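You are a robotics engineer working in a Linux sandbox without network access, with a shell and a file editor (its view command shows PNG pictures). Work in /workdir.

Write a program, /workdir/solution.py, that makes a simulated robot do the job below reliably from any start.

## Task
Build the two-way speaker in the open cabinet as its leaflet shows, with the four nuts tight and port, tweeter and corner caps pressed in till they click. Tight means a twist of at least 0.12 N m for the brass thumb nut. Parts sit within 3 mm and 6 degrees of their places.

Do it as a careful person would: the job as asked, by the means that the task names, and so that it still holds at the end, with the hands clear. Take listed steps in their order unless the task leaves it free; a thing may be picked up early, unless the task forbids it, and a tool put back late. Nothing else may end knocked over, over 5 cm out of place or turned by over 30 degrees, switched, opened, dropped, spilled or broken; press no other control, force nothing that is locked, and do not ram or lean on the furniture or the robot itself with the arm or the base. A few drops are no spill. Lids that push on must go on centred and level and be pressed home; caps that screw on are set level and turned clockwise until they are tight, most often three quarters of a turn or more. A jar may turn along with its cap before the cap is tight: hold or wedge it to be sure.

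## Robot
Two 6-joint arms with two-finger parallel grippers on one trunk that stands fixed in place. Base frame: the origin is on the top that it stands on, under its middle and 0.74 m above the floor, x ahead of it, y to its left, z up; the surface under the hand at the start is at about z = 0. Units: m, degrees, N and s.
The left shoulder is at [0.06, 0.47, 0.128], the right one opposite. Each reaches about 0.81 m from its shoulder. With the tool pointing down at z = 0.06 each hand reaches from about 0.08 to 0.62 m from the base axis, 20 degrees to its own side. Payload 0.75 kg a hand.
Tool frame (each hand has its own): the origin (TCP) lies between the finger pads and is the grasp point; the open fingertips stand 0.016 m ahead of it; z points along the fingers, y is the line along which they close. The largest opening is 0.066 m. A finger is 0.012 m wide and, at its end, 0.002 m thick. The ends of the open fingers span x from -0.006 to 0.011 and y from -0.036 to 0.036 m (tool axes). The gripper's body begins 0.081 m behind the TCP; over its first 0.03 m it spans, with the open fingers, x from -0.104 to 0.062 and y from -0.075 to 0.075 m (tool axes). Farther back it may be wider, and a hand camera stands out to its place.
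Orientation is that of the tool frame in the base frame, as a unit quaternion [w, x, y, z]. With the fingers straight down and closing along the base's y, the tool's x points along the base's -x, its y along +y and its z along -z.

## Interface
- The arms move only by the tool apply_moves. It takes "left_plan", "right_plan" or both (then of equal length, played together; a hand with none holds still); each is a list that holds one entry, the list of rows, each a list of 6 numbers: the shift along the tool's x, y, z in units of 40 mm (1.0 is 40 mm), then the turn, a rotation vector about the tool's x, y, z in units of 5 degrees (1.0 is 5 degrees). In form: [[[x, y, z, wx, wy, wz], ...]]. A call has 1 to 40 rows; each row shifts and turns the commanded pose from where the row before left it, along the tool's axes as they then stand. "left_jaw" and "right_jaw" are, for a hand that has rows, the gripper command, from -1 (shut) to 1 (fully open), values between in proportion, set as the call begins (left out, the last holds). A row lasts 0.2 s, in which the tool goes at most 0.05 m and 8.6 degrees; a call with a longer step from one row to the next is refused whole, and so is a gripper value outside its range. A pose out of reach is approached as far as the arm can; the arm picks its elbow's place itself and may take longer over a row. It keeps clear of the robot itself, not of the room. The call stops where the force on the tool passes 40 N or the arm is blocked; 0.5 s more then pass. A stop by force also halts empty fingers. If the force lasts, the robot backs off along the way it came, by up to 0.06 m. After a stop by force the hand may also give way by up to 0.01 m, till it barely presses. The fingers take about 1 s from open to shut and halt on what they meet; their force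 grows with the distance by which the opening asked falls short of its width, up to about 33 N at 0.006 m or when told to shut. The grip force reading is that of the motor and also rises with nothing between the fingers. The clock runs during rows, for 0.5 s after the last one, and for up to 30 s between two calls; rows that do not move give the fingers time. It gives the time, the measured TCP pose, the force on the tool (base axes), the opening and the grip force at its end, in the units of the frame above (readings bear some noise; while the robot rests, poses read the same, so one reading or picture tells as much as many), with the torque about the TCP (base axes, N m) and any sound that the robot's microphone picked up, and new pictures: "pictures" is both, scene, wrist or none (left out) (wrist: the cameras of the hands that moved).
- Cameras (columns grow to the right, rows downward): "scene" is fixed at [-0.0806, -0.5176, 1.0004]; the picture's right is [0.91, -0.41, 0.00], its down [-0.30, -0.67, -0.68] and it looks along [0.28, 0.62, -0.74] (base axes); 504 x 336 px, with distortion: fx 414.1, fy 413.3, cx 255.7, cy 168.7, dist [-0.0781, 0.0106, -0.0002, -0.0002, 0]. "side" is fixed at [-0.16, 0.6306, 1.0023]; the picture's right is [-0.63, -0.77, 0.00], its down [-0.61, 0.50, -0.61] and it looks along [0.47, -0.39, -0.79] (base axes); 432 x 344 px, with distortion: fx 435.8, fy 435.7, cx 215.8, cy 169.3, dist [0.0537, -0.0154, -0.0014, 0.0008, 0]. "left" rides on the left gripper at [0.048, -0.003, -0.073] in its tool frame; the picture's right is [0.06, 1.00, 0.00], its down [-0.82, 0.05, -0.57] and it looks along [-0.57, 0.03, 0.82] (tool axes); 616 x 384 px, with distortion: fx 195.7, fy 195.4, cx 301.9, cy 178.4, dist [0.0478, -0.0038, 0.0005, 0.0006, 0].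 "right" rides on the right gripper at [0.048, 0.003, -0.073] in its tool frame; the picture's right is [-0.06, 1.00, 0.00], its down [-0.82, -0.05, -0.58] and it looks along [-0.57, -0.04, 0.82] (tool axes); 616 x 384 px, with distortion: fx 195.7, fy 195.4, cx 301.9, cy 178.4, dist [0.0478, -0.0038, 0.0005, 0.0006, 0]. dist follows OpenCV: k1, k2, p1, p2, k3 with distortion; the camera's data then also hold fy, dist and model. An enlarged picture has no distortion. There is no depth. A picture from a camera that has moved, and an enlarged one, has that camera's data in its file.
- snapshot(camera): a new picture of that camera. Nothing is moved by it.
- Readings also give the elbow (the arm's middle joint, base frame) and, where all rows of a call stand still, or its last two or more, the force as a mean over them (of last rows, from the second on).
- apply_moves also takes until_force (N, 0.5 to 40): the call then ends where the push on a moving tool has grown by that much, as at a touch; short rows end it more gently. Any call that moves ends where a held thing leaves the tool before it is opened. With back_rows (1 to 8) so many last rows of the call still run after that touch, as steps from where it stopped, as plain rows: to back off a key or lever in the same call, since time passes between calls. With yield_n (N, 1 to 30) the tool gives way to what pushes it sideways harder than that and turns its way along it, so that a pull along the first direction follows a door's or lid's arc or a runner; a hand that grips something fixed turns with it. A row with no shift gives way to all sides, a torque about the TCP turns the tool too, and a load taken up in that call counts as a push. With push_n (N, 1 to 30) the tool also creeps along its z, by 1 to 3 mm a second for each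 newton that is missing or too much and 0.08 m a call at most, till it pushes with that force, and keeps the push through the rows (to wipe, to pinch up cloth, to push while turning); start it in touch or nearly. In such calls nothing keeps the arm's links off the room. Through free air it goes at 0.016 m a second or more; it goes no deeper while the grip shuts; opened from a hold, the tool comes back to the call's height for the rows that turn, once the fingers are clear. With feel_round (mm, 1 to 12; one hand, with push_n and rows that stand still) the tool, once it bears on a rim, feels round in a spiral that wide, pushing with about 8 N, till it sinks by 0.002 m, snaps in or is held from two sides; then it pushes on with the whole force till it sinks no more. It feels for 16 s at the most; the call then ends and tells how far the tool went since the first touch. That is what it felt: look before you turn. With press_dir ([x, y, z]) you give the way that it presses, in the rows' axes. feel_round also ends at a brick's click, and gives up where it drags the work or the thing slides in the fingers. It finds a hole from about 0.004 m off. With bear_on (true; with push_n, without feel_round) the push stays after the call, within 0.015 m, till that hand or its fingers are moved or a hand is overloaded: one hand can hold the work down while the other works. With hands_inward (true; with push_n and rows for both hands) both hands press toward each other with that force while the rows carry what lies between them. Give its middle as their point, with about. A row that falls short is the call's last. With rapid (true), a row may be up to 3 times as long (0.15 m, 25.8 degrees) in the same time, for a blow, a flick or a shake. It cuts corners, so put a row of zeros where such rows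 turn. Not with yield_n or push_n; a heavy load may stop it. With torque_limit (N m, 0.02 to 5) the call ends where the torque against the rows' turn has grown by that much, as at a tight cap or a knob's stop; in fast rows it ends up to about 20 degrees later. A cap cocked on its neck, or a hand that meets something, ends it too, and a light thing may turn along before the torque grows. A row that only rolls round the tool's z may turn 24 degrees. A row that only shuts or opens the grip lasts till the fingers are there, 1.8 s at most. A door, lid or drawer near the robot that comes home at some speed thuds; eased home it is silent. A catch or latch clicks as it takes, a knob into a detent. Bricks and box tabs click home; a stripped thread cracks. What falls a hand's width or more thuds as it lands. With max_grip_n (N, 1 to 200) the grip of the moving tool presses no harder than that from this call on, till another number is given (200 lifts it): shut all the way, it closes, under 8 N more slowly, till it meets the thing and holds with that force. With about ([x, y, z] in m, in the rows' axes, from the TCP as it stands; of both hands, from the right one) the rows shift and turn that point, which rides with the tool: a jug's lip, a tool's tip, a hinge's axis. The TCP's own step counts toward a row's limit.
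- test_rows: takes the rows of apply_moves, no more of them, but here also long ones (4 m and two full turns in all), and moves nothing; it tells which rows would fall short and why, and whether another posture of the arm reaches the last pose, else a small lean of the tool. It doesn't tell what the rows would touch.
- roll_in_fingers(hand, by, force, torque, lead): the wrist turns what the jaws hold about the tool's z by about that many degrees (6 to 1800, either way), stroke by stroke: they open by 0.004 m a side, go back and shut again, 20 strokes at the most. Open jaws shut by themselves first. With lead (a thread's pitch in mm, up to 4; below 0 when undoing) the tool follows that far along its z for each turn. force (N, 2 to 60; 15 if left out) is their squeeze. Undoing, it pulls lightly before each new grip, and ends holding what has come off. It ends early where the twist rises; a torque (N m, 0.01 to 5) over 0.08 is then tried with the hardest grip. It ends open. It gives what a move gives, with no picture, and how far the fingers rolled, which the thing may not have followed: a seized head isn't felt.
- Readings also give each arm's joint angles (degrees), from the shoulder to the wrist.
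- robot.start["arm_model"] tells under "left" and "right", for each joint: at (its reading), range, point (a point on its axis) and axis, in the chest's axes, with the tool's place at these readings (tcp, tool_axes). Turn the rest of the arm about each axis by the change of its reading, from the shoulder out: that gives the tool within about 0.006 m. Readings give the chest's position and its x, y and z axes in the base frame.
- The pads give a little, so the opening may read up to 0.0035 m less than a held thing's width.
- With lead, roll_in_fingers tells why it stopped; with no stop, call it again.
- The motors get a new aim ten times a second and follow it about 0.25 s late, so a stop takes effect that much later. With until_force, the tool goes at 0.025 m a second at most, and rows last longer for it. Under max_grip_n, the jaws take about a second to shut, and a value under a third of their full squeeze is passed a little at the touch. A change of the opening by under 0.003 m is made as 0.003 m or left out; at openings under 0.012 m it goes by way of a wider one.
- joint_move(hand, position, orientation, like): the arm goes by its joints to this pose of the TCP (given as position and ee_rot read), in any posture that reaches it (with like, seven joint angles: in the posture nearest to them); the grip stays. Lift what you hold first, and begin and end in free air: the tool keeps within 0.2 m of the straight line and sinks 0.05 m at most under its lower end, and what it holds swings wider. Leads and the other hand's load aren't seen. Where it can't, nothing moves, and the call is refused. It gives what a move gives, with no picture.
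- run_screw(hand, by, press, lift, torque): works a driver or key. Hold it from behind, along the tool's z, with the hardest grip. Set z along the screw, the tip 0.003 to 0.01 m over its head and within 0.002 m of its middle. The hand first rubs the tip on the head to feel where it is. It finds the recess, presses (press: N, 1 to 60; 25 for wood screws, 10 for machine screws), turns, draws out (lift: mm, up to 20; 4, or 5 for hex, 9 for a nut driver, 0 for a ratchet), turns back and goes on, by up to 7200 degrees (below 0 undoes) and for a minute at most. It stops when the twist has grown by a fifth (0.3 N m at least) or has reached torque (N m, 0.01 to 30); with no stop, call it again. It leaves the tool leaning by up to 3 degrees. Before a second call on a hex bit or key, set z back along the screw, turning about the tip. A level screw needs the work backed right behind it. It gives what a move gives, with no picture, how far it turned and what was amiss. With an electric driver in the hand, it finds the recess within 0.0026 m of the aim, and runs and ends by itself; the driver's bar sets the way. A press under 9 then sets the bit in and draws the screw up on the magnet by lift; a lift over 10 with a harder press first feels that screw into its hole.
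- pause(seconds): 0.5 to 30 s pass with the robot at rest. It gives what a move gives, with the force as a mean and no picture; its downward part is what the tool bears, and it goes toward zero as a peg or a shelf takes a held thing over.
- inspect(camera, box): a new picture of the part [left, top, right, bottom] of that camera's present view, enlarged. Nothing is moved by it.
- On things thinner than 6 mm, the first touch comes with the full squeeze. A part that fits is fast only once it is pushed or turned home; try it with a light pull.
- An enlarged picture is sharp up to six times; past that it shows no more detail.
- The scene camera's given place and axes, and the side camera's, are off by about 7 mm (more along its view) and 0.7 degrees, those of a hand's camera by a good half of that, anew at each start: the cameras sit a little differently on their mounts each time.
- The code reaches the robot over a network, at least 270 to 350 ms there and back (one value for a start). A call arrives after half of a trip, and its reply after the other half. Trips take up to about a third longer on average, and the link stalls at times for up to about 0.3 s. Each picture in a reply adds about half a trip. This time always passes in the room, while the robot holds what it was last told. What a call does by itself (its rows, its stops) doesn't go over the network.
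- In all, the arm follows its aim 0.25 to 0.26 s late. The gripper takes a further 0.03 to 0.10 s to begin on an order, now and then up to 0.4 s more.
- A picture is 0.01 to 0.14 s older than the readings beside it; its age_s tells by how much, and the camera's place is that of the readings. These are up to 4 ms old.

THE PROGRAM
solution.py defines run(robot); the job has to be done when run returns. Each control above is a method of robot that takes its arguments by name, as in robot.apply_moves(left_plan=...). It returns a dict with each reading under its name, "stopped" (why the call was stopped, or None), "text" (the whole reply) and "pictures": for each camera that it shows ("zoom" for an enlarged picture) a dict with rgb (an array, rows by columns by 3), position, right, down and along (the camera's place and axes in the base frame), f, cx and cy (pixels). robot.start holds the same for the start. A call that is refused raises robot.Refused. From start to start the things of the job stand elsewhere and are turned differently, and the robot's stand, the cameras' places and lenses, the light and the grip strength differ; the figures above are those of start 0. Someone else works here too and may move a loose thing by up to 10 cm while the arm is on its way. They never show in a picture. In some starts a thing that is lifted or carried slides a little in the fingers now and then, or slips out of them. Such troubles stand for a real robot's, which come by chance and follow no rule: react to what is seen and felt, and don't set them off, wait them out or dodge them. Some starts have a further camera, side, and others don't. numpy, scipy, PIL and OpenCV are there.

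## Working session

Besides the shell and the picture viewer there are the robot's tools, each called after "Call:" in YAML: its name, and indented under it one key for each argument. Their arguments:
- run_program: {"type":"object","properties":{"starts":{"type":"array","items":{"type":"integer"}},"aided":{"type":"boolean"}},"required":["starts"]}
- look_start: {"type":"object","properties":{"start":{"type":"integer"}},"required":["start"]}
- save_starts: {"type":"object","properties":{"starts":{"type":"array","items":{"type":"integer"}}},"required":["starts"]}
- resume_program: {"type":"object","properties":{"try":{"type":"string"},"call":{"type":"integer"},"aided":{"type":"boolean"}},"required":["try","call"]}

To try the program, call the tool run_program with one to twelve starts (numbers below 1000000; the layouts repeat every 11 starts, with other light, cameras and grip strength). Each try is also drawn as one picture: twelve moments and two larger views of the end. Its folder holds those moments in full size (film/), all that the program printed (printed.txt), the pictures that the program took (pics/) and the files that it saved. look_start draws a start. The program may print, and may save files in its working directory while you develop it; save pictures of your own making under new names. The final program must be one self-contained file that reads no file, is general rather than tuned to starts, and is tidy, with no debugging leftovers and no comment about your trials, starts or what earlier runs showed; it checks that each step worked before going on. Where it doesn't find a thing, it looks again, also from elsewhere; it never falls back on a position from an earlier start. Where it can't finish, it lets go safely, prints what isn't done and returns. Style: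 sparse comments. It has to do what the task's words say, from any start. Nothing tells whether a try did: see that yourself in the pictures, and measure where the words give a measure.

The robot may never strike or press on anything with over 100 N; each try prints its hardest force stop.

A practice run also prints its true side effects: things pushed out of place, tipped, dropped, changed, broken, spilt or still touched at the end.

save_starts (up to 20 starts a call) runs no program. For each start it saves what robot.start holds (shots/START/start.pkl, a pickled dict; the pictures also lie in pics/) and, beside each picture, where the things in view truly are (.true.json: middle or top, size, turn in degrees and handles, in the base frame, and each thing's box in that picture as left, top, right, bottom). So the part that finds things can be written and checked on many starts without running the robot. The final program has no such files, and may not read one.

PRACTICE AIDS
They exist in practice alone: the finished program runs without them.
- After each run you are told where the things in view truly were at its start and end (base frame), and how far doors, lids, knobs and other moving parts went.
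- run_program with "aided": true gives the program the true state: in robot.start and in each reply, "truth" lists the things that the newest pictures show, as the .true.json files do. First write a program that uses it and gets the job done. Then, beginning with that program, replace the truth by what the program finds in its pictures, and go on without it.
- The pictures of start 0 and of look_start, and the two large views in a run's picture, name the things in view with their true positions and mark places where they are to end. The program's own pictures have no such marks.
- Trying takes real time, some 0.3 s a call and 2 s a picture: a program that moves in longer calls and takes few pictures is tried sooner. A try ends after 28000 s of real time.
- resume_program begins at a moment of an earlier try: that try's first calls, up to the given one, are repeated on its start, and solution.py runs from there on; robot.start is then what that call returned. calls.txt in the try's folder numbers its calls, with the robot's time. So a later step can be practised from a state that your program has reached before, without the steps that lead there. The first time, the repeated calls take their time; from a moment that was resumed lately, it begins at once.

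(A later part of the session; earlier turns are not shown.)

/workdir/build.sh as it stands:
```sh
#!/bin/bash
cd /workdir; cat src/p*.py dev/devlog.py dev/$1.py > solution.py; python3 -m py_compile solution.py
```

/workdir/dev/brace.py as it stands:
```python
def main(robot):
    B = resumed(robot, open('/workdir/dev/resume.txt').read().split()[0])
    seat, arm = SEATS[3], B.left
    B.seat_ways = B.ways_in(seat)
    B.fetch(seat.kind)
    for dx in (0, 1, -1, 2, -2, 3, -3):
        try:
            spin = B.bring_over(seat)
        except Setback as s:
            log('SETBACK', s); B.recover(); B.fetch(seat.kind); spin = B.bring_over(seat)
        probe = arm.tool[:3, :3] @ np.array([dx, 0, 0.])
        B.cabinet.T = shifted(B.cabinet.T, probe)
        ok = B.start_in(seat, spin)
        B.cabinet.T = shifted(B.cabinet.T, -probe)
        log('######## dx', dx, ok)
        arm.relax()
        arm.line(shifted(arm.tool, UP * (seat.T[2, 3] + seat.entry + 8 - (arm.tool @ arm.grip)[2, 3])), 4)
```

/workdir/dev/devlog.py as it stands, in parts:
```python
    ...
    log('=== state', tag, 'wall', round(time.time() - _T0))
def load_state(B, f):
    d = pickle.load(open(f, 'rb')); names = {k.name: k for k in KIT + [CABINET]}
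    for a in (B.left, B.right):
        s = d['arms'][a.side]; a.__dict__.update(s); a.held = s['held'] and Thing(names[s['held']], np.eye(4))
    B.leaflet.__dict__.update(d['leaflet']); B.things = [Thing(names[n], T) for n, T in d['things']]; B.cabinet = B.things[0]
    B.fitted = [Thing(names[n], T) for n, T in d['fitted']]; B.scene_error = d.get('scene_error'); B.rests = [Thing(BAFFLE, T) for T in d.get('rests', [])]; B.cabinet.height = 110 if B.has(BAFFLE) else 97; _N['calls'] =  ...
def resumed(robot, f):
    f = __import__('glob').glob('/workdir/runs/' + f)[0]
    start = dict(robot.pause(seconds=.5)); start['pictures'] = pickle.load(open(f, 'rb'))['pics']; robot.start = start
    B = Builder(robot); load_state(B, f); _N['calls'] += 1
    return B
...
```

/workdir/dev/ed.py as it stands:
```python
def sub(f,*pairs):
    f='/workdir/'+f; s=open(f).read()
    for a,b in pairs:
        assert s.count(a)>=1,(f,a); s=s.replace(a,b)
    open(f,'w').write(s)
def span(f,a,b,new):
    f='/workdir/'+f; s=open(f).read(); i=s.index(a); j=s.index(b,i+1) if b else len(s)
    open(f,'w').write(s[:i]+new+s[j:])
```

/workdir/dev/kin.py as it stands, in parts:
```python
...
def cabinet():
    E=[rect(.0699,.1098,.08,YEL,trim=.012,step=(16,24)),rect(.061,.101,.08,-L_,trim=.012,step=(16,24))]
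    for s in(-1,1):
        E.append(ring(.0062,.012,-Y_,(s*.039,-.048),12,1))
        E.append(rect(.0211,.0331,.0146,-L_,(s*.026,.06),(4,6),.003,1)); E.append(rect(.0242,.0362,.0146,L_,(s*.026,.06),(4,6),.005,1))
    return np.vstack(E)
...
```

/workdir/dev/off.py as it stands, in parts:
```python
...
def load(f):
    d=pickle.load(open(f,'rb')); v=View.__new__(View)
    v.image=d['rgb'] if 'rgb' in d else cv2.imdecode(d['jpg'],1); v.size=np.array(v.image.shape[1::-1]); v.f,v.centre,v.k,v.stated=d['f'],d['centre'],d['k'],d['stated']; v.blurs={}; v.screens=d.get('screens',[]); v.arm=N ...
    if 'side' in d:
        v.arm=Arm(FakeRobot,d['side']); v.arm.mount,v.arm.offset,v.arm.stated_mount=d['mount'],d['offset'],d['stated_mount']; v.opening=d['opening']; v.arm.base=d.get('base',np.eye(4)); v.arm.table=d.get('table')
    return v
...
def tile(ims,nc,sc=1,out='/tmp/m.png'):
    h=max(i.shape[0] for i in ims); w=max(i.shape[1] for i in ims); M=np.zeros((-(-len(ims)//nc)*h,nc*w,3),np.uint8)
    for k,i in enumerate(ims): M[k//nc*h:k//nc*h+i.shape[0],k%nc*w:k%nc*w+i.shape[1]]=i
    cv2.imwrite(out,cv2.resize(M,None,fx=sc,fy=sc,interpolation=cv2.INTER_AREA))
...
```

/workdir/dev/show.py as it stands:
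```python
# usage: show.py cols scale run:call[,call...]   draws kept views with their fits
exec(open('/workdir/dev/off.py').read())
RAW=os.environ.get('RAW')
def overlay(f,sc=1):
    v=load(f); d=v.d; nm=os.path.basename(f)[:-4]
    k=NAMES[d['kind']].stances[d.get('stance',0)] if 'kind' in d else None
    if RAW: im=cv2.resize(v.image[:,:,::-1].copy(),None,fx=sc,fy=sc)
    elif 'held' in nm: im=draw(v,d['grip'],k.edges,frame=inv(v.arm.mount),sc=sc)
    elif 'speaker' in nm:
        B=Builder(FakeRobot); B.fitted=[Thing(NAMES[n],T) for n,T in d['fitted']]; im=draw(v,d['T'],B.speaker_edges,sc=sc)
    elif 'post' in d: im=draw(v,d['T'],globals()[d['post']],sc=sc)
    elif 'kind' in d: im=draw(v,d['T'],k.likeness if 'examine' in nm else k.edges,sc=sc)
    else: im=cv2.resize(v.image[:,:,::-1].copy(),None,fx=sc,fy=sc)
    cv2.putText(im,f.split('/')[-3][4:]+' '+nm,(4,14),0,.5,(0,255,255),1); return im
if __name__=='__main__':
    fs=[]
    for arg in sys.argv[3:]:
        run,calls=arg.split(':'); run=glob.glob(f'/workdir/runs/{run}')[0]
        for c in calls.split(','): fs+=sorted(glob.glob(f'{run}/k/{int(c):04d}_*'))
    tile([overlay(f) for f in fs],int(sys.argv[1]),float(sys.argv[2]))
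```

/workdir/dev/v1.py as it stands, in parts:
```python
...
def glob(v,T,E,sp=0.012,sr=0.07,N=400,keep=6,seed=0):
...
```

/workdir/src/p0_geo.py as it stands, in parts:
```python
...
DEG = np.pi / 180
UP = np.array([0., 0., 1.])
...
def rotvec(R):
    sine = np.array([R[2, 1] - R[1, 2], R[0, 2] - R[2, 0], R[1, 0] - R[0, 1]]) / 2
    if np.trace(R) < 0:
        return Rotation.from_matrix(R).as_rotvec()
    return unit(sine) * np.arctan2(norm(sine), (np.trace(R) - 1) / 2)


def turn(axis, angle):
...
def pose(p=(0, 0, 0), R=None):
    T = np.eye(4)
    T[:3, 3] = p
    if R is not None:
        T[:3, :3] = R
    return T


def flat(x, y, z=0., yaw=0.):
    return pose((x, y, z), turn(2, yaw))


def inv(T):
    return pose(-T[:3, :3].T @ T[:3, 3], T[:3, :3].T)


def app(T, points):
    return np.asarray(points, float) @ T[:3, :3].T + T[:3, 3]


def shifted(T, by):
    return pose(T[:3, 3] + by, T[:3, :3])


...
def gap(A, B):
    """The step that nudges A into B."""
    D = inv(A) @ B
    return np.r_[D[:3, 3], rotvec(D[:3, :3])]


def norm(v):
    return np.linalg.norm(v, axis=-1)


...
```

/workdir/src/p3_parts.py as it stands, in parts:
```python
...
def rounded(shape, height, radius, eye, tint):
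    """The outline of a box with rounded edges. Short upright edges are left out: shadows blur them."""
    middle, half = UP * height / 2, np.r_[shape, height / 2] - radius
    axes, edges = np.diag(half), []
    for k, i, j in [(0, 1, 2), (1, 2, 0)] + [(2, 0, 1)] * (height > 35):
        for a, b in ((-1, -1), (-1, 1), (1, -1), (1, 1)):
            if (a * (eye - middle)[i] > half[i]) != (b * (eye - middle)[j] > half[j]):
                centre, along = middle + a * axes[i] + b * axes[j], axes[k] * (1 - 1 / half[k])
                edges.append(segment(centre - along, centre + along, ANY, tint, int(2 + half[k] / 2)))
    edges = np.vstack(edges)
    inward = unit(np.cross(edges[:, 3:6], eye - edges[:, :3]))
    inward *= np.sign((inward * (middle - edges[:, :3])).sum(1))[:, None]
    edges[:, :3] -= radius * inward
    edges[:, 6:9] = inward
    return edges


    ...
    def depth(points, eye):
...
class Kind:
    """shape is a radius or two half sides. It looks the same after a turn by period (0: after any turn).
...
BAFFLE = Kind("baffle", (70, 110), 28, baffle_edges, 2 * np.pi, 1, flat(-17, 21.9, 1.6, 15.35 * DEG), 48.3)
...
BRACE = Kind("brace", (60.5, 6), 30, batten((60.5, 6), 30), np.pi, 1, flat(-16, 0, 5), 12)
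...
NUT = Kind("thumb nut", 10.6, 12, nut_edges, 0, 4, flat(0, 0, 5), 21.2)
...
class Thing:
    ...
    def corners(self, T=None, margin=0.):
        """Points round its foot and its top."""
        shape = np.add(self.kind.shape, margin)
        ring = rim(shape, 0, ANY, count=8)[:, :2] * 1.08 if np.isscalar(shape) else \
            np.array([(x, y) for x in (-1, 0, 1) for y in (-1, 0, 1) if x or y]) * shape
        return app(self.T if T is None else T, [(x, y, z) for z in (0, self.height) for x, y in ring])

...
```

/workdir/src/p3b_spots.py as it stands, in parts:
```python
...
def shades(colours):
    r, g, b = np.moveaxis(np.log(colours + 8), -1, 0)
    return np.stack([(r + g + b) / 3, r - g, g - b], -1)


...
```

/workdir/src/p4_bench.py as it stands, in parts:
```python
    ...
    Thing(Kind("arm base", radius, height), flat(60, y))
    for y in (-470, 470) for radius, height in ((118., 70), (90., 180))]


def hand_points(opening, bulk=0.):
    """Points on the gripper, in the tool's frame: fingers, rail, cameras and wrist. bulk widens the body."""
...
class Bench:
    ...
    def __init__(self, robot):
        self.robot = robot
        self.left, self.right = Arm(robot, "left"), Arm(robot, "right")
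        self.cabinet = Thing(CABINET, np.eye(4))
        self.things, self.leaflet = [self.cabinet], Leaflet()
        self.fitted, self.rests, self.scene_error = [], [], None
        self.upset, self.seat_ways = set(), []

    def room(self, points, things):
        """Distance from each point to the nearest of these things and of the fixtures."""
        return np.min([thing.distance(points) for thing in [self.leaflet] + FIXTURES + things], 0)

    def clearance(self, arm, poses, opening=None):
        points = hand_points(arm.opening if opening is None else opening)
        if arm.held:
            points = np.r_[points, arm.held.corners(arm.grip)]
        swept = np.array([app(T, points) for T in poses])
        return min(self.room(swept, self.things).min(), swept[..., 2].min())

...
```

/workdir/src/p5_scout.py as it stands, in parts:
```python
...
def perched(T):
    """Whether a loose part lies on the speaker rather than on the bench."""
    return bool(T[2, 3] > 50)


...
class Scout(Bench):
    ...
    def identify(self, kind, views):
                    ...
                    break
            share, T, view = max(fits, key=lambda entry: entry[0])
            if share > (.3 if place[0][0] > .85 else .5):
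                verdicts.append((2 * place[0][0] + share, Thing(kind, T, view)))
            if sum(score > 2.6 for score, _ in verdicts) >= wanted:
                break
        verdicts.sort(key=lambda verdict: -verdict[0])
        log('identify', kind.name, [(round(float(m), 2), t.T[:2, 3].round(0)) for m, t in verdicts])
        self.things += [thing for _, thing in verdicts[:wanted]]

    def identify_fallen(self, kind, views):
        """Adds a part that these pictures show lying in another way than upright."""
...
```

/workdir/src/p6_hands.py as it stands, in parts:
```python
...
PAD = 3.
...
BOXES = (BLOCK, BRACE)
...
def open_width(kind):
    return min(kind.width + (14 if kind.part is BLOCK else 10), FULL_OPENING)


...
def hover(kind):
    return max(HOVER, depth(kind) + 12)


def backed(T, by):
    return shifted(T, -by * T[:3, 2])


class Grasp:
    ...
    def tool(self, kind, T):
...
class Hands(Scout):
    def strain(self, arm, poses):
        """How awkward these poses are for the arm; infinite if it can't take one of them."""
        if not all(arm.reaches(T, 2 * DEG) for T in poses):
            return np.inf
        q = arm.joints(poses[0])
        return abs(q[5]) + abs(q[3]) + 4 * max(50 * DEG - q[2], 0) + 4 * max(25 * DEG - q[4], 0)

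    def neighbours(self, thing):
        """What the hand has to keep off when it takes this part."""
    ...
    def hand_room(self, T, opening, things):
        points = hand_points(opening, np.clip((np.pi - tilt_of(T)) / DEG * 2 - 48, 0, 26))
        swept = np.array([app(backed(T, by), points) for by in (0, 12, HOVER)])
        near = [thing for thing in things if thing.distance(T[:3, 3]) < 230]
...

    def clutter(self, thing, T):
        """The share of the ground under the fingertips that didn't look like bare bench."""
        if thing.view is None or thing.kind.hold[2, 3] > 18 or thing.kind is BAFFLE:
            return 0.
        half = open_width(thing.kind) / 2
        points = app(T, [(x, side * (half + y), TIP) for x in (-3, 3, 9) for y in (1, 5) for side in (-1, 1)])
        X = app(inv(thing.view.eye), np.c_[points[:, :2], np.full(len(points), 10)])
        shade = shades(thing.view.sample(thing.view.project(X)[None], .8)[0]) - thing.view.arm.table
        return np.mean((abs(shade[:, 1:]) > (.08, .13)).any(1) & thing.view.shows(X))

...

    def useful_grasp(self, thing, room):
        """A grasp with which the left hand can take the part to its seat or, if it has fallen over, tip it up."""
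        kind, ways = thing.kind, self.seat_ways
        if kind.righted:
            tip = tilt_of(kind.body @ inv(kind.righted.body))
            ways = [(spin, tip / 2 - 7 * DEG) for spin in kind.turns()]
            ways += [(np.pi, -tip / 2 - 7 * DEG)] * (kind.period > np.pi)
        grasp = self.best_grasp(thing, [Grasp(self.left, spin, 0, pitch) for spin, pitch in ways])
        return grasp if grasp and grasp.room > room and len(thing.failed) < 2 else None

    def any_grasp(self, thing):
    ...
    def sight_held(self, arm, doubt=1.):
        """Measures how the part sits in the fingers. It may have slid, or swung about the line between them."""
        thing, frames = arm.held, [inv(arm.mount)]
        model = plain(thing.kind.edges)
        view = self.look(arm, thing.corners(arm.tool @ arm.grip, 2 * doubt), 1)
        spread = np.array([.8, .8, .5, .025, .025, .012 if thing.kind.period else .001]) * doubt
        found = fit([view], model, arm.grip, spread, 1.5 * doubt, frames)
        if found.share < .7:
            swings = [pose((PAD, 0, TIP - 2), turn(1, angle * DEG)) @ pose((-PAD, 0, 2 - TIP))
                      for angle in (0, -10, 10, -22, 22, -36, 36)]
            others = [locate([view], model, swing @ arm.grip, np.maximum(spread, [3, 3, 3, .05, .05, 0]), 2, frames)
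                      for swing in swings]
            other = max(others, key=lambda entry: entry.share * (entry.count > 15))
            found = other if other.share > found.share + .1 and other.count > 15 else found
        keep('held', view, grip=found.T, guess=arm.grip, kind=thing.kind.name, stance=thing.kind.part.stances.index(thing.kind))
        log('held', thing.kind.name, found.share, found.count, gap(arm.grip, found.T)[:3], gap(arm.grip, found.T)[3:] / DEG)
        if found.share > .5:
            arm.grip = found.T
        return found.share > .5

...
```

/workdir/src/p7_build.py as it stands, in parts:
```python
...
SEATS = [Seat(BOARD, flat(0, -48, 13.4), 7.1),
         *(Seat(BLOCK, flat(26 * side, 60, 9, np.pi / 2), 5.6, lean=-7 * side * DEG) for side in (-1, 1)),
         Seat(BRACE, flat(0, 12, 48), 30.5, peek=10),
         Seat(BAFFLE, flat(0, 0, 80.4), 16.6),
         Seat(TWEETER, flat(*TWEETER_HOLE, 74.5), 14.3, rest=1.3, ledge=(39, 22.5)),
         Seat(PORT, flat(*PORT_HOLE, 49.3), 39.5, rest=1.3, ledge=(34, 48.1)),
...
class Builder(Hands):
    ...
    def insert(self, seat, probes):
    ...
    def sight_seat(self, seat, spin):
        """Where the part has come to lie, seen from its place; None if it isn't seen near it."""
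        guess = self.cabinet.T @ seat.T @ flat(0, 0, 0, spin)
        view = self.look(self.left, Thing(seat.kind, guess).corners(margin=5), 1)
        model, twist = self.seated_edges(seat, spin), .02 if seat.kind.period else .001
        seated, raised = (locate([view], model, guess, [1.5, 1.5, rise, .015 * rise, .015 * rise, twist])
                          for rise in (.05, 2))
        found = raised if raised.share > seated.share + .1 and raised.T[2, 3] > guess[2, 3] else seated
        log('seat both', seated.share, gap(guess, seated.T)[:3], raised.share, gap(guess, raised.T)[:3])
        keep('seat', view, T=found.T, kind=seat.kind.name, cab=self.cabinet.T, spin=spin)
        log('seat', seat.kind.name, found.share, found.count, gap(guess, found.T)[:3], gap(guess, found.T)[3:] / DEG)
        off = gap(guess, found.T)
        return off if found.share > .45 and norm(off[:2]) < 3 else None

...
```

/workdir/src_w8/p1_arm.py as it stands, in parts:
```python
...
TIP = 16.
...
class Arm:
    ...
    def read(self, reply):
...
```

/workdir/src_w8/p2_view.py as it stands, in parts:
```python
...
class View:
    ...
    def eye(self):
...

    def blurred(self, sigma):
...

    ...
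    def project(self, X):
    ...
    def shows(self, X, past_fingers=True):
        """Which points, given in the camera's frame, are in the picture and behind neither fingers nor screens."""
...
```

```bash
cd /workdir && grep -v settle runs/034_start81/log.txt | cut -c1-150; c=$(ls runs/034_start81/k | head -9 | cut -c1-4 | paste -sd,); python3 dev/show.py 3 .95 034_start81:$c
```

```text
[219 448s] sight brace 1.0 68 [-0.54  0.51 -0.38]
[223 456s] take brace left spin 180.0 pitch 0.0 skew 0.0 cant 0.0 room 16.93 miss 0.45 high -0.13
[224 457s] shut 10.9 26.3
[227 460s] held brace 1.0 54 [0.22 0.01 1.  ] [-0.05  0.29 -0.11]
[229 466s] held brace 0.83 45 [-0.04  0.06 -0.09] [-0.02 -0.3   0.14]
[230 466s] speaker 1.0 1.0 62 [ 0.6  -0.26 -0.  ] [ 0.   -0.    0.11]
[233 470s] held brace 0.87 47 [-0.07  0.02 -0.02] [-0.02  0.04  0.01]
[237 478s] lower 24.5 [-0.58 -0.66  0.23] [2.8, -3.5, 4.9] 10.9
[238 478s] held brace 0.67 36 [ 0.21  0.02 -0.11] [ 0.02 -0.15  0.15]
[239 482s] lower 17.5 [-0.67 -0.61 -0.57] [1.4, -0.6, 3.1] 10.9
[240 482s] held brace 0.79 41 [-0.01  0.03  0.48] [-0.12  0.54  0.09]
[240 482s] ######## dx 0 True
[244 488s] held brace 0.79 42 [ 0.05  0.   -0.25] [0.04 0.22 0.2 ]
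[245 488s] speaker 0.92 1.0 59 [-1.43 -1.2  -0.01] [ 0.   -0.    0.13]
[248 492s] held brace 0.85 46 [-0.25  0.01  0.11] [ 0.03  0.09 -0.09]
[252 500s] lower 24.5 [ 0.62 -0.24  1.54] [1.9, -1.2, 3.5] 10.9
[253 500s] held brace 0.67 35 [0.18 0.01 0.09] [-0.02  0.09  0.06]
[254 503s] lower 17.5 [0.84 0.25 0.94] [0.7, -2.6, 3.0] 10.9
[255 503s] held brace 0.79 41 [-0.3   0.27  2.73] [-0.15  3.33 -0.39]
[255 503s] ######## dx 1 False
[259 510s] held brace 0.88 43 [ 2.66 -0.27 -3.6 ] [ 0.24 -4.56  0.34]
[260 510s] speaker 1.0 1.0 68 [-0.52 -0.11 -0.01] [ 0.   -0.    0.09]
[263 514s] held brace 0.92 48 [ 0.07 -0.04 -0.13] [0.08 1.12 0.05]
[267 522s] lower 24.5 [1.47 0.54 0.25] [-1.4, 0.4, 1.2] 10.9
[268 522s] held brace 0.73 38 [-0.18 -0.01  0.05] [ 0.   -0.08 -0.06]
[269 525s] lower 17.5 [ 0.85 -0.08 -0.32] [1.8, -1.7, 2.1] 10.9
[270 525s] held brace 0.76 39 [-2.11  0.19  1.4 ] [-0.03  0.39 -0.01]
[270 525s] ######## dx -1 True
[274 532s] held brace 0.81 42 [-0.16 -0.07 -0.3 ] [ 0.22 -0.01 -0.14]
[275 532s] speaker 1.0 1.0 65 [ 0.03  0.13 -0.01] [ 0.   -0.   -0.02]
[278 535s] held brace 0.81 44 [ 0.08 -0.   -0.35] [ 0.11 -0.37  0.06]
[285 548s] lower 24.5 [ 1.27 -0.67  3.24] [2.1, -4.4, 3.8] 10.9
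[285 548s] ######## dx 2 False
[289 553s] held brace 0.77 41 [-0.08  0.07 -0.27] [-0.02  1.19  0.1 ]
[290 553s] speaker 1.0 1.0 65 [-1.97 -1.48 -0.01] [ 0.   -0.    0.02]
[293 557s] held brace 0.87 47 [ 0.03  0.   -0.17] [ 0.12 -0.13 -0.02]
[297 565s] lower 24.5 [-0.53  1.35  4.08] [0.1, 1.0, 10.8] 10.9
[297 565s] ######## dx -2 False
[301 570s] held brace 0.81 44 [ 0.15 -0.04  0.01] [ 0.15 -1.12 -0.3 ]
[302 570s] speaker 1.0 1.0 62 [-0.12  0.04 -0.01] [ 0.   -0.   -0.01]
[305 574s] held brace 0.81 43 [-0.04  0.02 -0.05] [ 0.08 -0.16  0.13]
[312 586s] lower 24.5 [ 1.15 -0.17  3.95] [1.4, -2.8, 6.7] 10.9
[312 586s] ######## dx 3 False
[316 591s] held brace 0.83 43 [-0.66  0.3   0.59] [0.27 5.26 0.04]
[317 591s] speaker 0.95 1.0 63 [ 0.05 -0.23 -0.01] [ 0.   -0.   -0.01]
[320 595s] held brace 0.85 44 [ 0.12  0.04 -0.63] [ 0.16 -0.82  0.13]
[330 613s] lower 24.5 [-0.68  1.51  4.49] [0.4, 2.7, 11.1] 10.9
[330 613s] ######## dx -3 False
```

View /tmp/m.png

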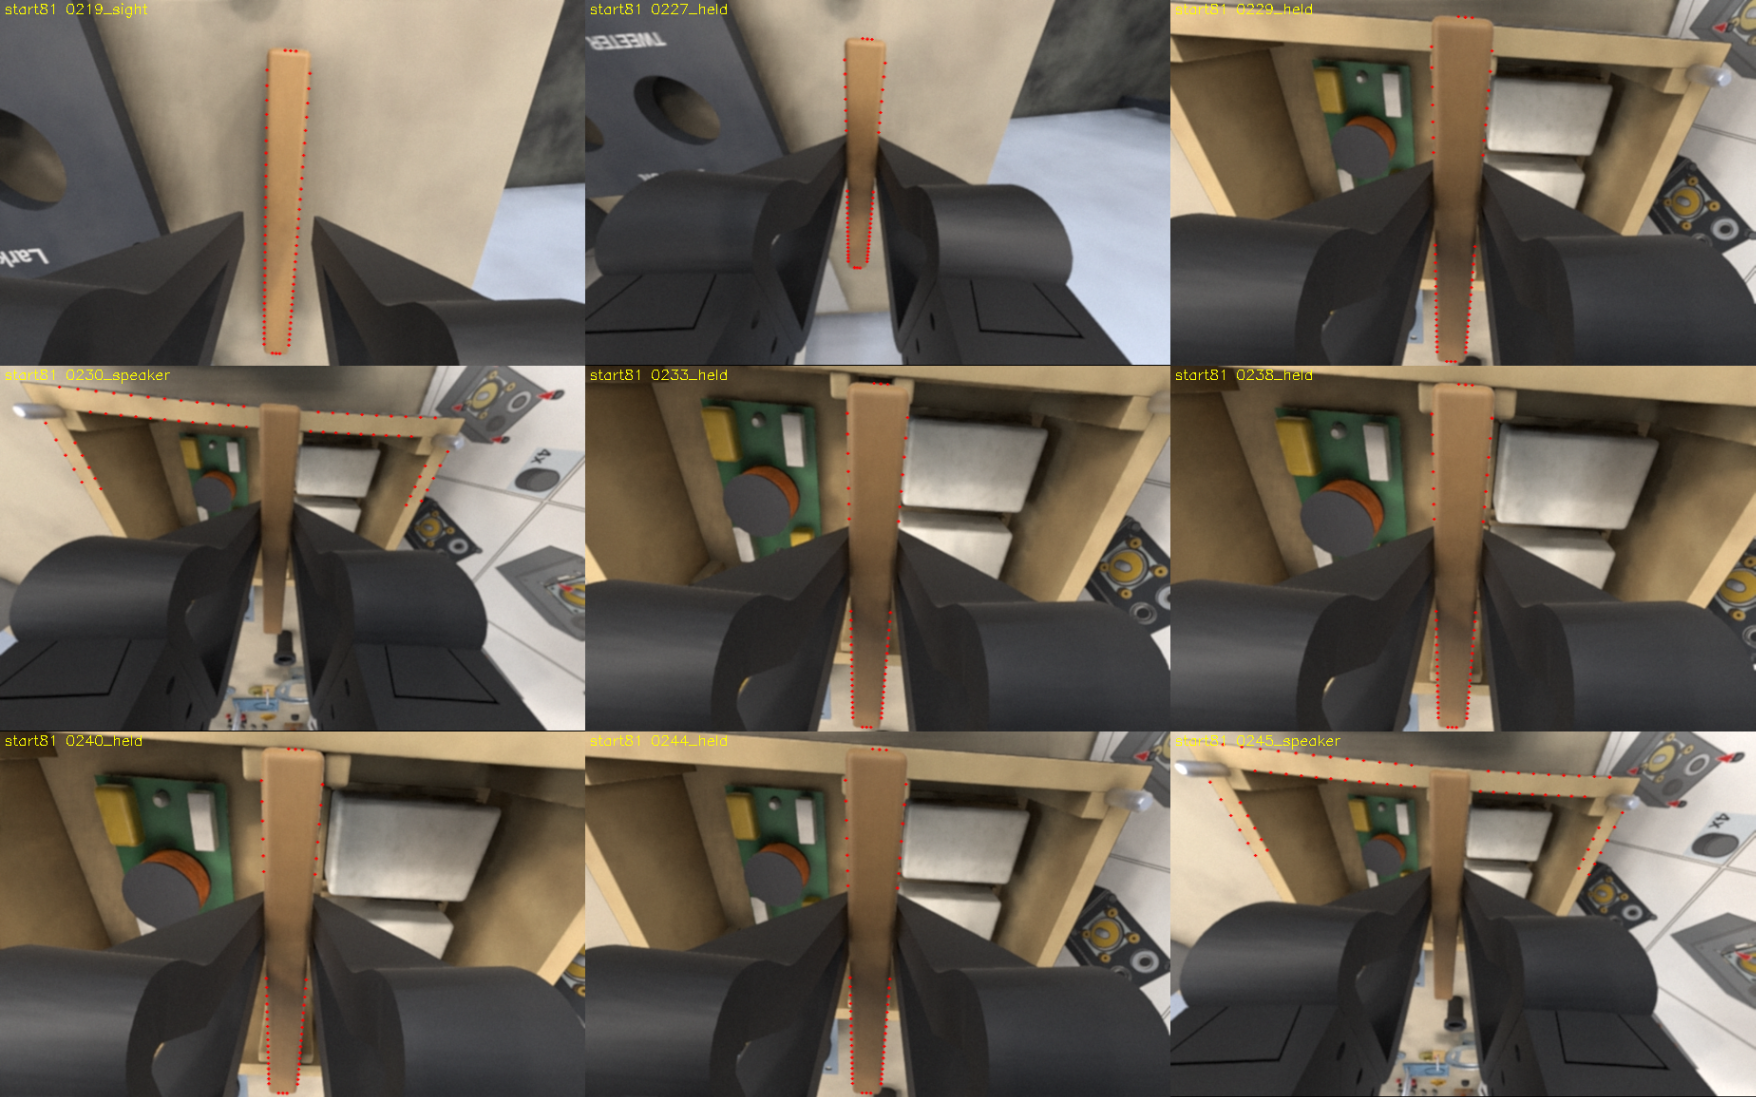

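```bash
cd /workdir && python3 dev/show.py 3 .95 034_start81:253,255,259,263,268,270,289,316,320
```

```text
(no output)
```

View /tmp/m.png

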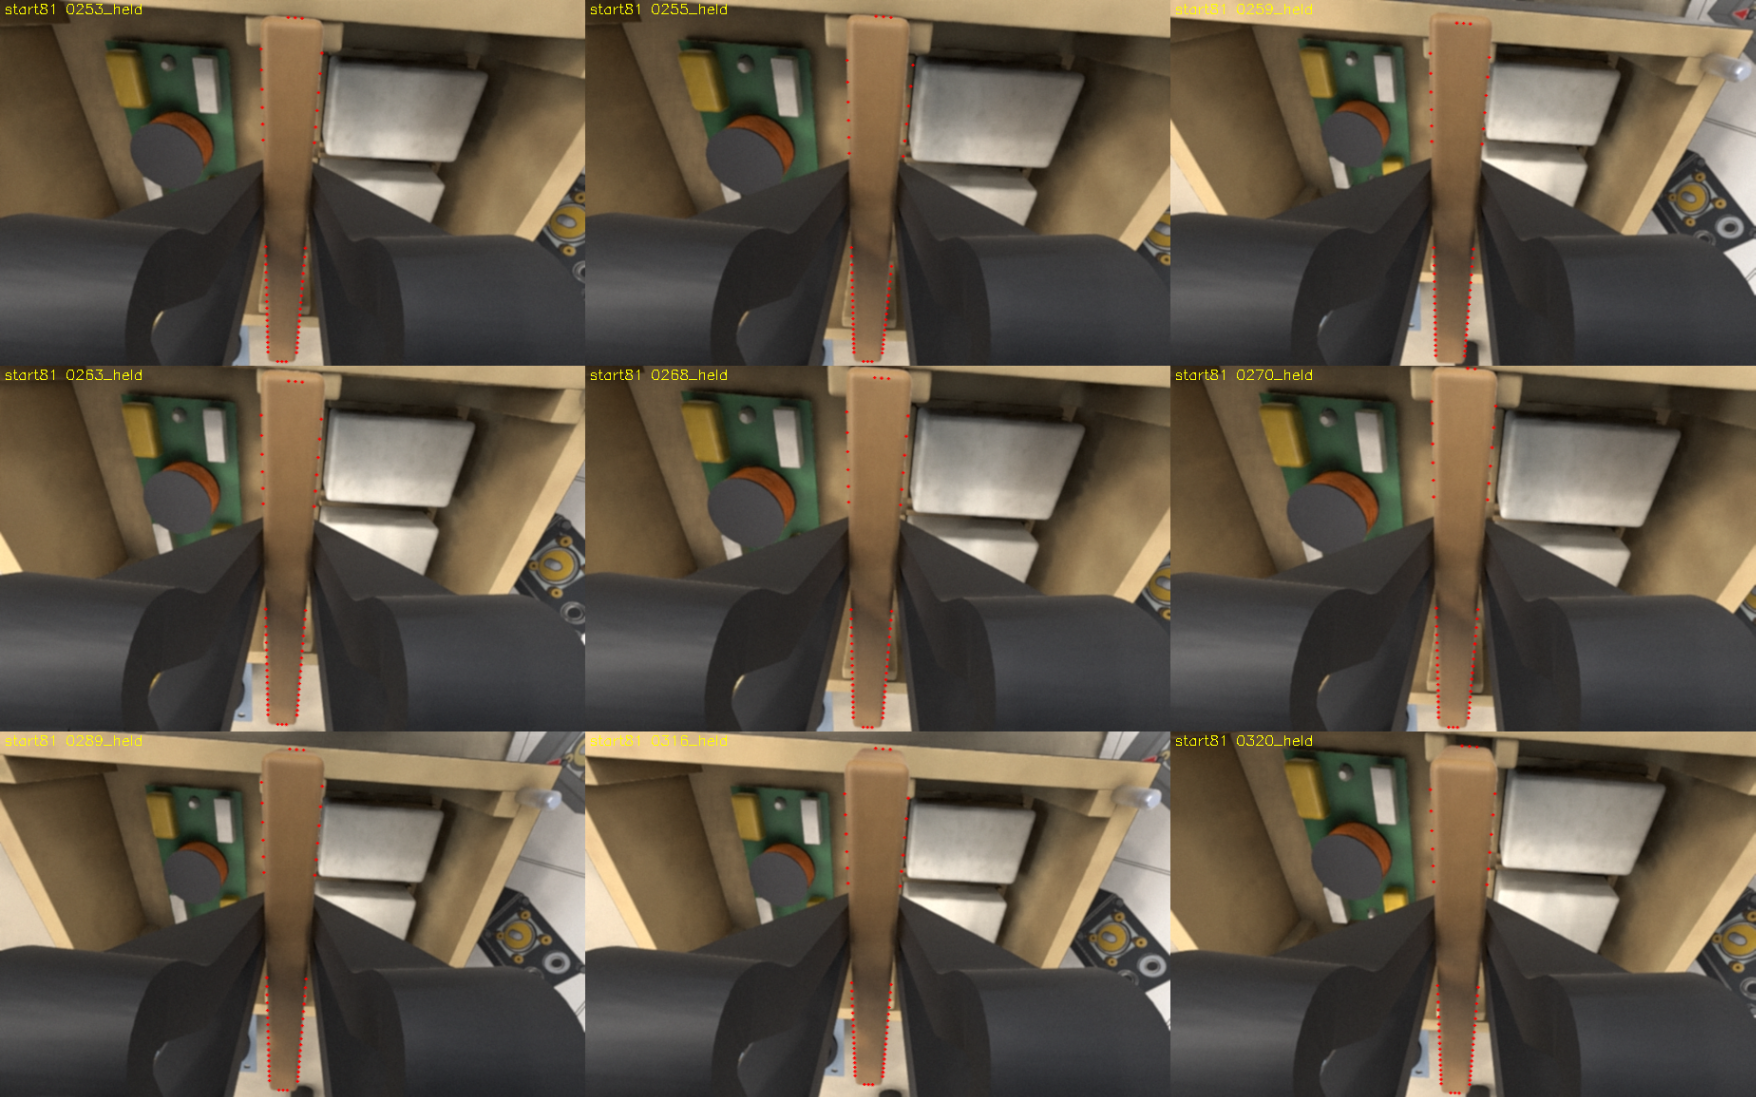

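```bash
cd /workdir && python3 - <<'EOF'
import sys; sys.path.insert(0,'/workdir/dev')
from ed import *
sub('src/p3_parts.py',("ANY, tint, int(2 + half[k] / 2)))","ANY, tint, int(9 + half[k] / 4)))"))
sub('src/p6_hands.py',('''            swings = [pose((PAD, 0, TIP - 2), turn(1, angle * DEG)) @ pose((-PAD, 0, 2 - TIP))
                      for angle in (0, -10, 10, -22, 22, -36, 36)]
''','''            pivot = np.array([PAD, 0, TIP - depth(thing.kind) / 3])
            swings = [pose(pivot, turn(1, angle * DEG)) @ pose(-pivot) for angle in (0, -10, 10, -22, 22, -36, 36)]
'''))
EOF
cat > /tmp/t.py <<'EOF'
exec(open('/workdir/dev/off.py').read())
fs=sorted(glob.glob('/workdir/runs/034_start81/k/*held*'))
B=Builder(FakeRobot); g=None
for f in fs:
    v=load(f); a=v.arm; a.held=Thing(BRACE,np.eye(4)); a.grip=v.d['guess'] if g is None else g
    B.look=lambda *x,**k: v
    out=[]
    def log(*x): out.append(x)
    B.sight_held(a,2. if g is None else 1.)
    if g is None: g0=a.grip
    g=a.grip
    print(f[-13:-4],round(out[-1][2],2),out[-1][3],gap(g0,g)*[1,1,1,57,57,57])
print()
def log(*x): pass
res=[]
for f in sorted(glob.glob('/workdir/runs/0[23][038]_*/k/*seat*')):
    d=pickle.load(open(f,'rb'))
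    if d['kind']!='brace' or 'cab' not in d: continue
    v=load(f); B.cabinet.T=d['cab']; B.look=lambda *x,**k: v; out=[]
    def log(*x): out.append(x)
    B.sight_seat(SEATS[3],d.get('spin',0)); res.append((round(out[-1][2],2),f.split('/')[3][4:],f[-13:-9]))
print(sorted(res))
EOF
python3 /tmp/t.py
```

```text
0227_held 1.0 52 [0. 0. 0. 0. 0. 0.]
0229_held 0.87 46 [-0.07  0.07  0.26 -0.1   0.12  0.07]
0233_held 0.88 46 [-0.12  0.02  0.16 -0.14  0.05  0.15]
0238_held 0.75 40 [ 0.09  0.05 -0.01 -0.15 -0.1   0.26]
0240_held 0.83 44 [ 0.08  0.08  0.38 -0.29  0.33  0.36]
0244_held 0.87 46 [ 0.14  0.04  0.19 -0.21  0.15  0.33]
0248_held 0.85 45 [-0.11  0.02  0.17 -0.26  0.04  0.24]
0253_held 0.79 42 [ 0.07  0.05  0.43 -0.37  0.43  0.31]
0255_held 0.83 44 [ 0.07  0.04  0.51 -0.33  0.57  0.33]
0259_held 0.91 48 [ 0.2  -0.01  0.13 -0.19  0.17  0.31]
0263_held 0.9 47 [ 0.13 -0.02 -0.09 -0.1  -0.22  0.31]
0268_held 0.74 35 [-0.02  0.   -0.18 -0.1  -0.49  0.3 ]
0270_held 0.73 36 [ 0.02  0.09 -0.01 -0.16 -0.26  0.34]
0274_held 0.88 46 [-0.14  0.   -0.14  0.04 -0.43  0.24]
0278_held 0.88 46 [-0.09 -0.03 -0.21  0.01 -0.43  0.24]
0289_held 0.83 44 [-0.16  0.04 -0.48 -0.13  0.78  0.27]
0293_held 0.89 47 [-0.15  0.03 -0.53  0.06  0.79  0.34]
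0301_held 0.78 35 [-0.03 -0.07 -0.38  0.16  0.35  0.09]
0305_held 0.89 47 [-0.03 -0.05 -0.38  0.16 -0.96  0.18]
0316_held 0.85 46 [-0.54  0.   -1.13  0.05  3.4   0.44]
0320_held 0.89 48 [-0.58  0.03 -1.08  0.08  3.44  0.41]

[(0.36, 'start81', '0460'), (0.48, 'start81', '0463'), (0.5, 'start81', '0466'), (0.54, 'start919', '0253'), (0.72, 'start25', '0216'), (0.73, 'start26', '0209'), (0.73, 'start60', '0216'), (0.76, 'start77', '0275'), (0.78, 'start70', '0221'), (0.8, 'start66', '0194'), (0.82, 'start48', '0214'), (0.82, 'start64', '0233'), (0.83, 'start76', '0252'), (0.84, 'start44', '0209'), (0.84, 'start62', '0243'), (0.84, 'start73', '0238'), (0.85, 'start72', '0221'), (0.85, 'start909', '0251'), (0.87, 'start22', '0185'), (0.87, 'start27', '0246'), (0.87, 'start32', '0227'), (0.87, 'start68', '0248'), (0.87, 'start69', '0221'), (0.87, 'start79', '0245'), (0.89, 'start49', '0346'), (0.89, 'start52', '0265'), (0.89, 'start61', '0278'), (0.89, 'start74', '0236'), (0.91, 'start28', '0218'), (0.91, 'start40', '0239'), (0.91, 'start51', '0218'), (0.91, 'start63', '0244'), (0.91, 'start67', '0206'), (0.91, 'start902', '0186'), (0.93, 'start71', '0249'), (0.93, 'start80', '0254'), (0.95, 'start31', '0348'), (0.96, 'start41', '0228'), (0.96, 'start45', '0210'), (0.96, 'start75', '0230'), (0.96, 'start917', '0214'), (0.98, 'start41', '0231'), (0.98, 'start78', '0209')]
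```

```bash
cd /workdir && python3 - <<'EOF'
import sys; sys.path.insert(0,'/workdir/dev')
from ed import *
sub('src/p7_build.py',("found.share > .45 and norm(off[:2]) < 3","found.share > .55 and norm(off[:2]) < 3"))
span('src/p6_hands.py','    def clutter(self','    def useful_grasp','''    def clutter(self, view):
        """Where an overview shows neither bare bench nor a part of the kit, with a margin."""
        mask = (abs(shades(view.blurred(1.6)) - view.arm.table)[..., 1:] > (.08, .13)).any(-1).astype(np.uint8)
        for thing in self.things + self.traces:
            pixels = view.project(app(inv(view.eye), thing.corners(margin=5)))
            cv2.fillConvexPoly(mask, cv2.convexHull(np.clip(pixels, -9999, 9999).astype(np.int32)), 0)
        return cv2.dilate(cv2.erode(mask, np.ones((3, 3))), np.ones((17, 17)))

    def best_grasp(self, thing, grasps):
        kind, others, view = thing.kind, self.neighbours(thing), thing.view
        clutter = None if view is None or kind is BAFFLE else self.clutter(view)
        for grasp in grasps:
            T = grasp.tool(kind, thing.T)
            grasp.cost = self.strain(grasp.arm, [T, shifted(T, 7 * UP), backed(T, hover(kind))])
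            if grasp.cost == np.inf:
                continue
            widths = [open_width(kind)] + [kind.width] * perched(thing.T)
            grasp.room = min(self.hand_room(T, width, others) for width in widths)
            grasp.cost += 1.2 * max(7 - grasp.room, 0) + (abs(grasp.pitch) / 8 + abs(grasp.cant) / 5) / DEG
            grasp.cost += abs(grasp.skew) / (6 if kind.part in BOXES else 60) / DEG
            grasp.cost += 5 * sum(norm(rotvec(R.T @ T[:3, :3])) < .5 for R in thing.failed)
            if clutter is not None:
                fingers = app(T, hand_points(open_width(kind)))
                X = app(inv(view.eye), fingers[fingers[:, 2] < OTHER_KIT.height])
                x, y = view.project(X[view.shows(X)]).astype(int).T
                grasp.cost += 9 * np.tanh(clutter[y, x].sum() / 7)
        return min((grasp for grasp in grasps if grasp.cost < np.inf), key=lambda grasp: grasp.cost, default=None)

''')
sub('src/p4_bench.py',('''(90., 180))]
''','''(90., 180))]
OTHER_KIT = Thing(Kind("other kit", (300, 300), 55), flat(400, -470))
'''),
("self.room(swept, self.things).min(), swept[..., 2].min())","self.room(swept, self.things + [OTHER_KIT]).min(), swept[..., 2].min())"),
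("self.fitted, self.rests, self.scene_error = [], [], None","self.fitted, self.rests, self.traces, self.scene_error = [], [], [], None"))
sub('src/p5_scout.py',('''        self.things += [thing for _, thing in verdicts[:wanted]]
''','''        self.things += [thing for _, thing in verdicts[:wanted]]
        self.traces += [Thing(kind, thing.T) for _, thing in verdicts[:wanted]]
'''))
EOF
cat > /tmp/t.py <<'EOF'
exec(open('/workdir/dev/off.py').read())
src=open('/workdir/dev/devlog.py').read(); _N={}
exec(src[src.index('def load_state'):src.index('def resumed')])
B=Builder(FakeRobot); print(sorted(glob.glob('/workdir/runs/033_start76/st/*'))[-8:])
load_state(B,[f for f in sorted(glob.glob('/workdir/runs/033_start76/st/*')) if int(os.path.basename(f)[:4])<859][-1])
ims=[]
for f,xy in (('0861',(499.97,-185)),('0884',(513.5,-213.6))):
    v=load(f'/workdir/runs/033_start76/k/{f}_s.pkl')
    th=Thing(NUT,flat(*xy),v); B.things=[t for t in B.things if t.kind is not NUT]+[th]
    t=time.time(); g=B.any_grasp(th); print(g.arm.side,g.spin/DEG,g.pitch/DEG,g.cost,time.time()-t)
    im=v.image[:,:,::-1].copy(); im[B.clutter(v)>0,0]=255
    P=app(g.tool(NUT,th.T),hand_points(open_width(NUT)))
    for p,q in zip(P,v.project(app(inv(v.eye),P))): cv2.circle(im,tuple(int(a) for a in q),2 if p[2]<55 else 1,(0,0,255) if p[2]<55 else (0,255,0),-1)
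    ims.append(im)
tile(ims,2,1.3)
EOF
python3 /tmp/t.py
```

```text
['/workdir/runs/033_start76/st/0680_nut.pkl', '/workdir/runs/033_start76/st/0768_nut.pkl', '/workdir/runs/033_start76/st/0856_nut.pkl', '/workdir/runs/033_start76/st/0976_nut.pkl', '/workdir/runs/033_start76/st/1021_cap.pkl', '/workdir/runs/033_start76/st/1060_cap.pkl', '/workdir/runs/033_start76/st/1105_cap.pkl', '/workdir/runs/033_start76/st/1166_cap.pkl']
right 29.999999999999996 0.0 9.113189574993395 0.41123414039611816
right 45.0 0.0 0.35539716735850513 0.48729538917541504
```

View /tmp/m.png

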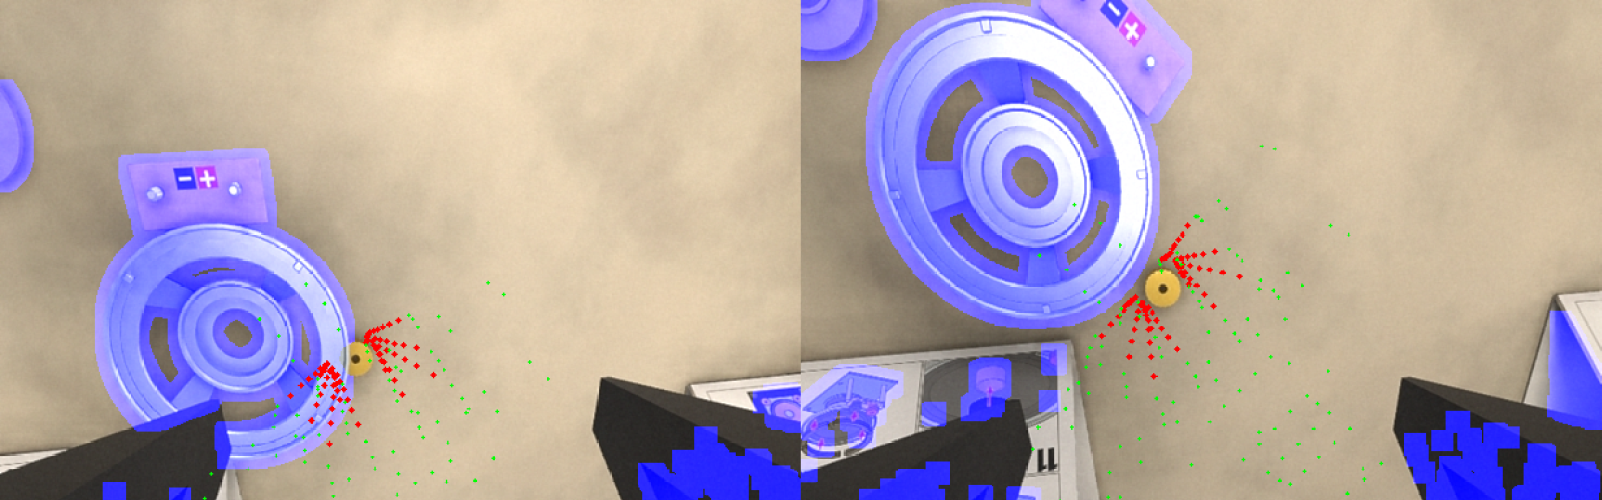

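```bash
cd /workdir && python3 - <<'EOF'
import sys; sys.path.insert(0,'/workdir/dev')
from ed import *
sub('src/p6_hands.py',("grasp.cost += 9 * np.tanh(clutter[y, x].sum() / 7)","grasp.cost += .35 * clutter[y, x].sum()"))
EOF
python3 /tmp/t.py
```

```text
['/workdir/runs/033_start76/st/0680_nut.pkl', '/workdir/runs/033_start76/st/0768_nut.pkl', '/workdir/runs/033_start76/st/0856_nut.pkl', '/workdir/runs/033_start76/st/0976_nut.pkl', '/workdir/runs/033_start76/st/1021_cap.pkl', '/workdir/runs/033_start76/st/1060_cap.pkl', '/workdir/runs/033_start76/st/1105_cap.pkl', '/workdir/runs/033_start76/st/1166_cap.pkl']
right 270.0 -24.0 9.076027344594182 0.37282228469848633
right 45.0 0.0 0.35539716735850513 0.4095158576965332
```

View /tmp/m.png

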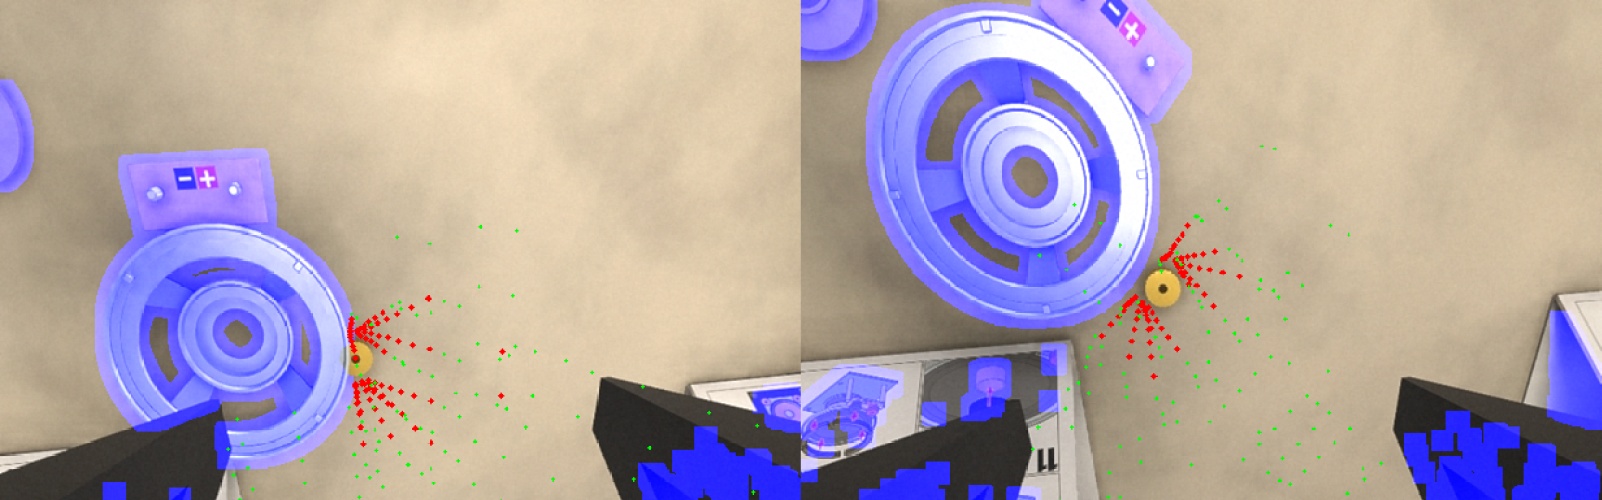

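```bash
cd /workdir && echo "033_start76/st/0856_nut.pkl 16" > dev/resume.txt; ./build.sh part
```

```text
(no output)
```

Call:
resume_program:
  try: "033_start76"
  call: 856

```text
start 76: the program ran to its end; ended at 1777 s after 100 calls; force stops 0; side effects: none; picture: runs/035_start76/film.png
truly, at the start (base frame, m): open speaker cabinet middle [0.378, 0.242, 0.049], turned -93.0 degrees; crossover board middle [0.101, 0.162, 0.013], turned -27.0 degrees; wooden brace middle [0.494, 0.545, 0.015], turned 156.0 degrees; damping block middle [0.479, 0.124, 0.015], turned -98.0 degrees; damping block middle [0.49, 0.05, 0.015], turned -90.0 degrees; speaker baffle middle [0.369, 0.422, 0.026], turned -91.0 degrees; square woofer middle [0.374, 0.097, 0.028], turned -83.0 degrees; orange washer middle [0.287, 0.037, 0.003], turned 67.0 degrees; orange washer middle [0.372, -0.127, 0.003], turned 143.0 degrees; orange washer middle [0.265, -0.105, 0.003], turned 96.0 degrees; orange washer middle [0.396, 0.015, 0.003], turned -135.0 degrees; port tube middle [0.479, -0.017, 0.024], turned 53.0 degrees; dome tweeter middle [0.155, -0.14, 0.014], turned -126.0 degrees; brass thumb nut middle [0.179, 0.357, 0.006], turned 52.0 degrees; grey corner cap middle [0.208, 0.273, 0.007], turned 106.0 degrees; brass thumb nut middle [0.272, 0.138, 0.006], turned 95.0 degrees
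truly, at the end (base frame, m): open speaker cabinet middle [0.381, 0.242, 0.049], turned -92.0 degrees; crossover board middle [0.334, 0.244, 0.026], turned -92.0 degrees; wooden brace middle [0.394, 0.241, 0.063], turned 88.0 degrees; damping block middle [0.443, 0.266, 0.024], turned -93.0 degrees; damping block middle [0.441, 0.214, 0.024], turned -92.0 degrees; speaker baffle middle [0.381, 0.242, 0.094], turned -92.0 degrees; square woofer middle [0.342, 0.244, 0.075], turned -3.0 degrees; orange washer middle [0.305, 0.283, 0.094], turned 92.0 degrees; orange washer middle [0.378, 0.205, 0.094], turned 171.0 degrees; orange washer middle [0.381, 0.28, 0.094], turned -154.0 degrees; orange washer middle [0.302, 0.208, 0.094], turned 116.0 degrees; port tube middle [0.442, 0.208, 0.073], turned 50.0 degrees; dome tweeter middle [0.444, 0.268, 0.089], turned -129.0 degrees; brass thumb nut middle [0.305, 0.284, 0.103], turned 42.0 degrees; grey corner cap middle [0.208, 0.273, 0.007], turned 106.0 degrees; brass thumb nut middle [0.302, 0.208, 0.103], turned 9.0 degrees
DONE
```

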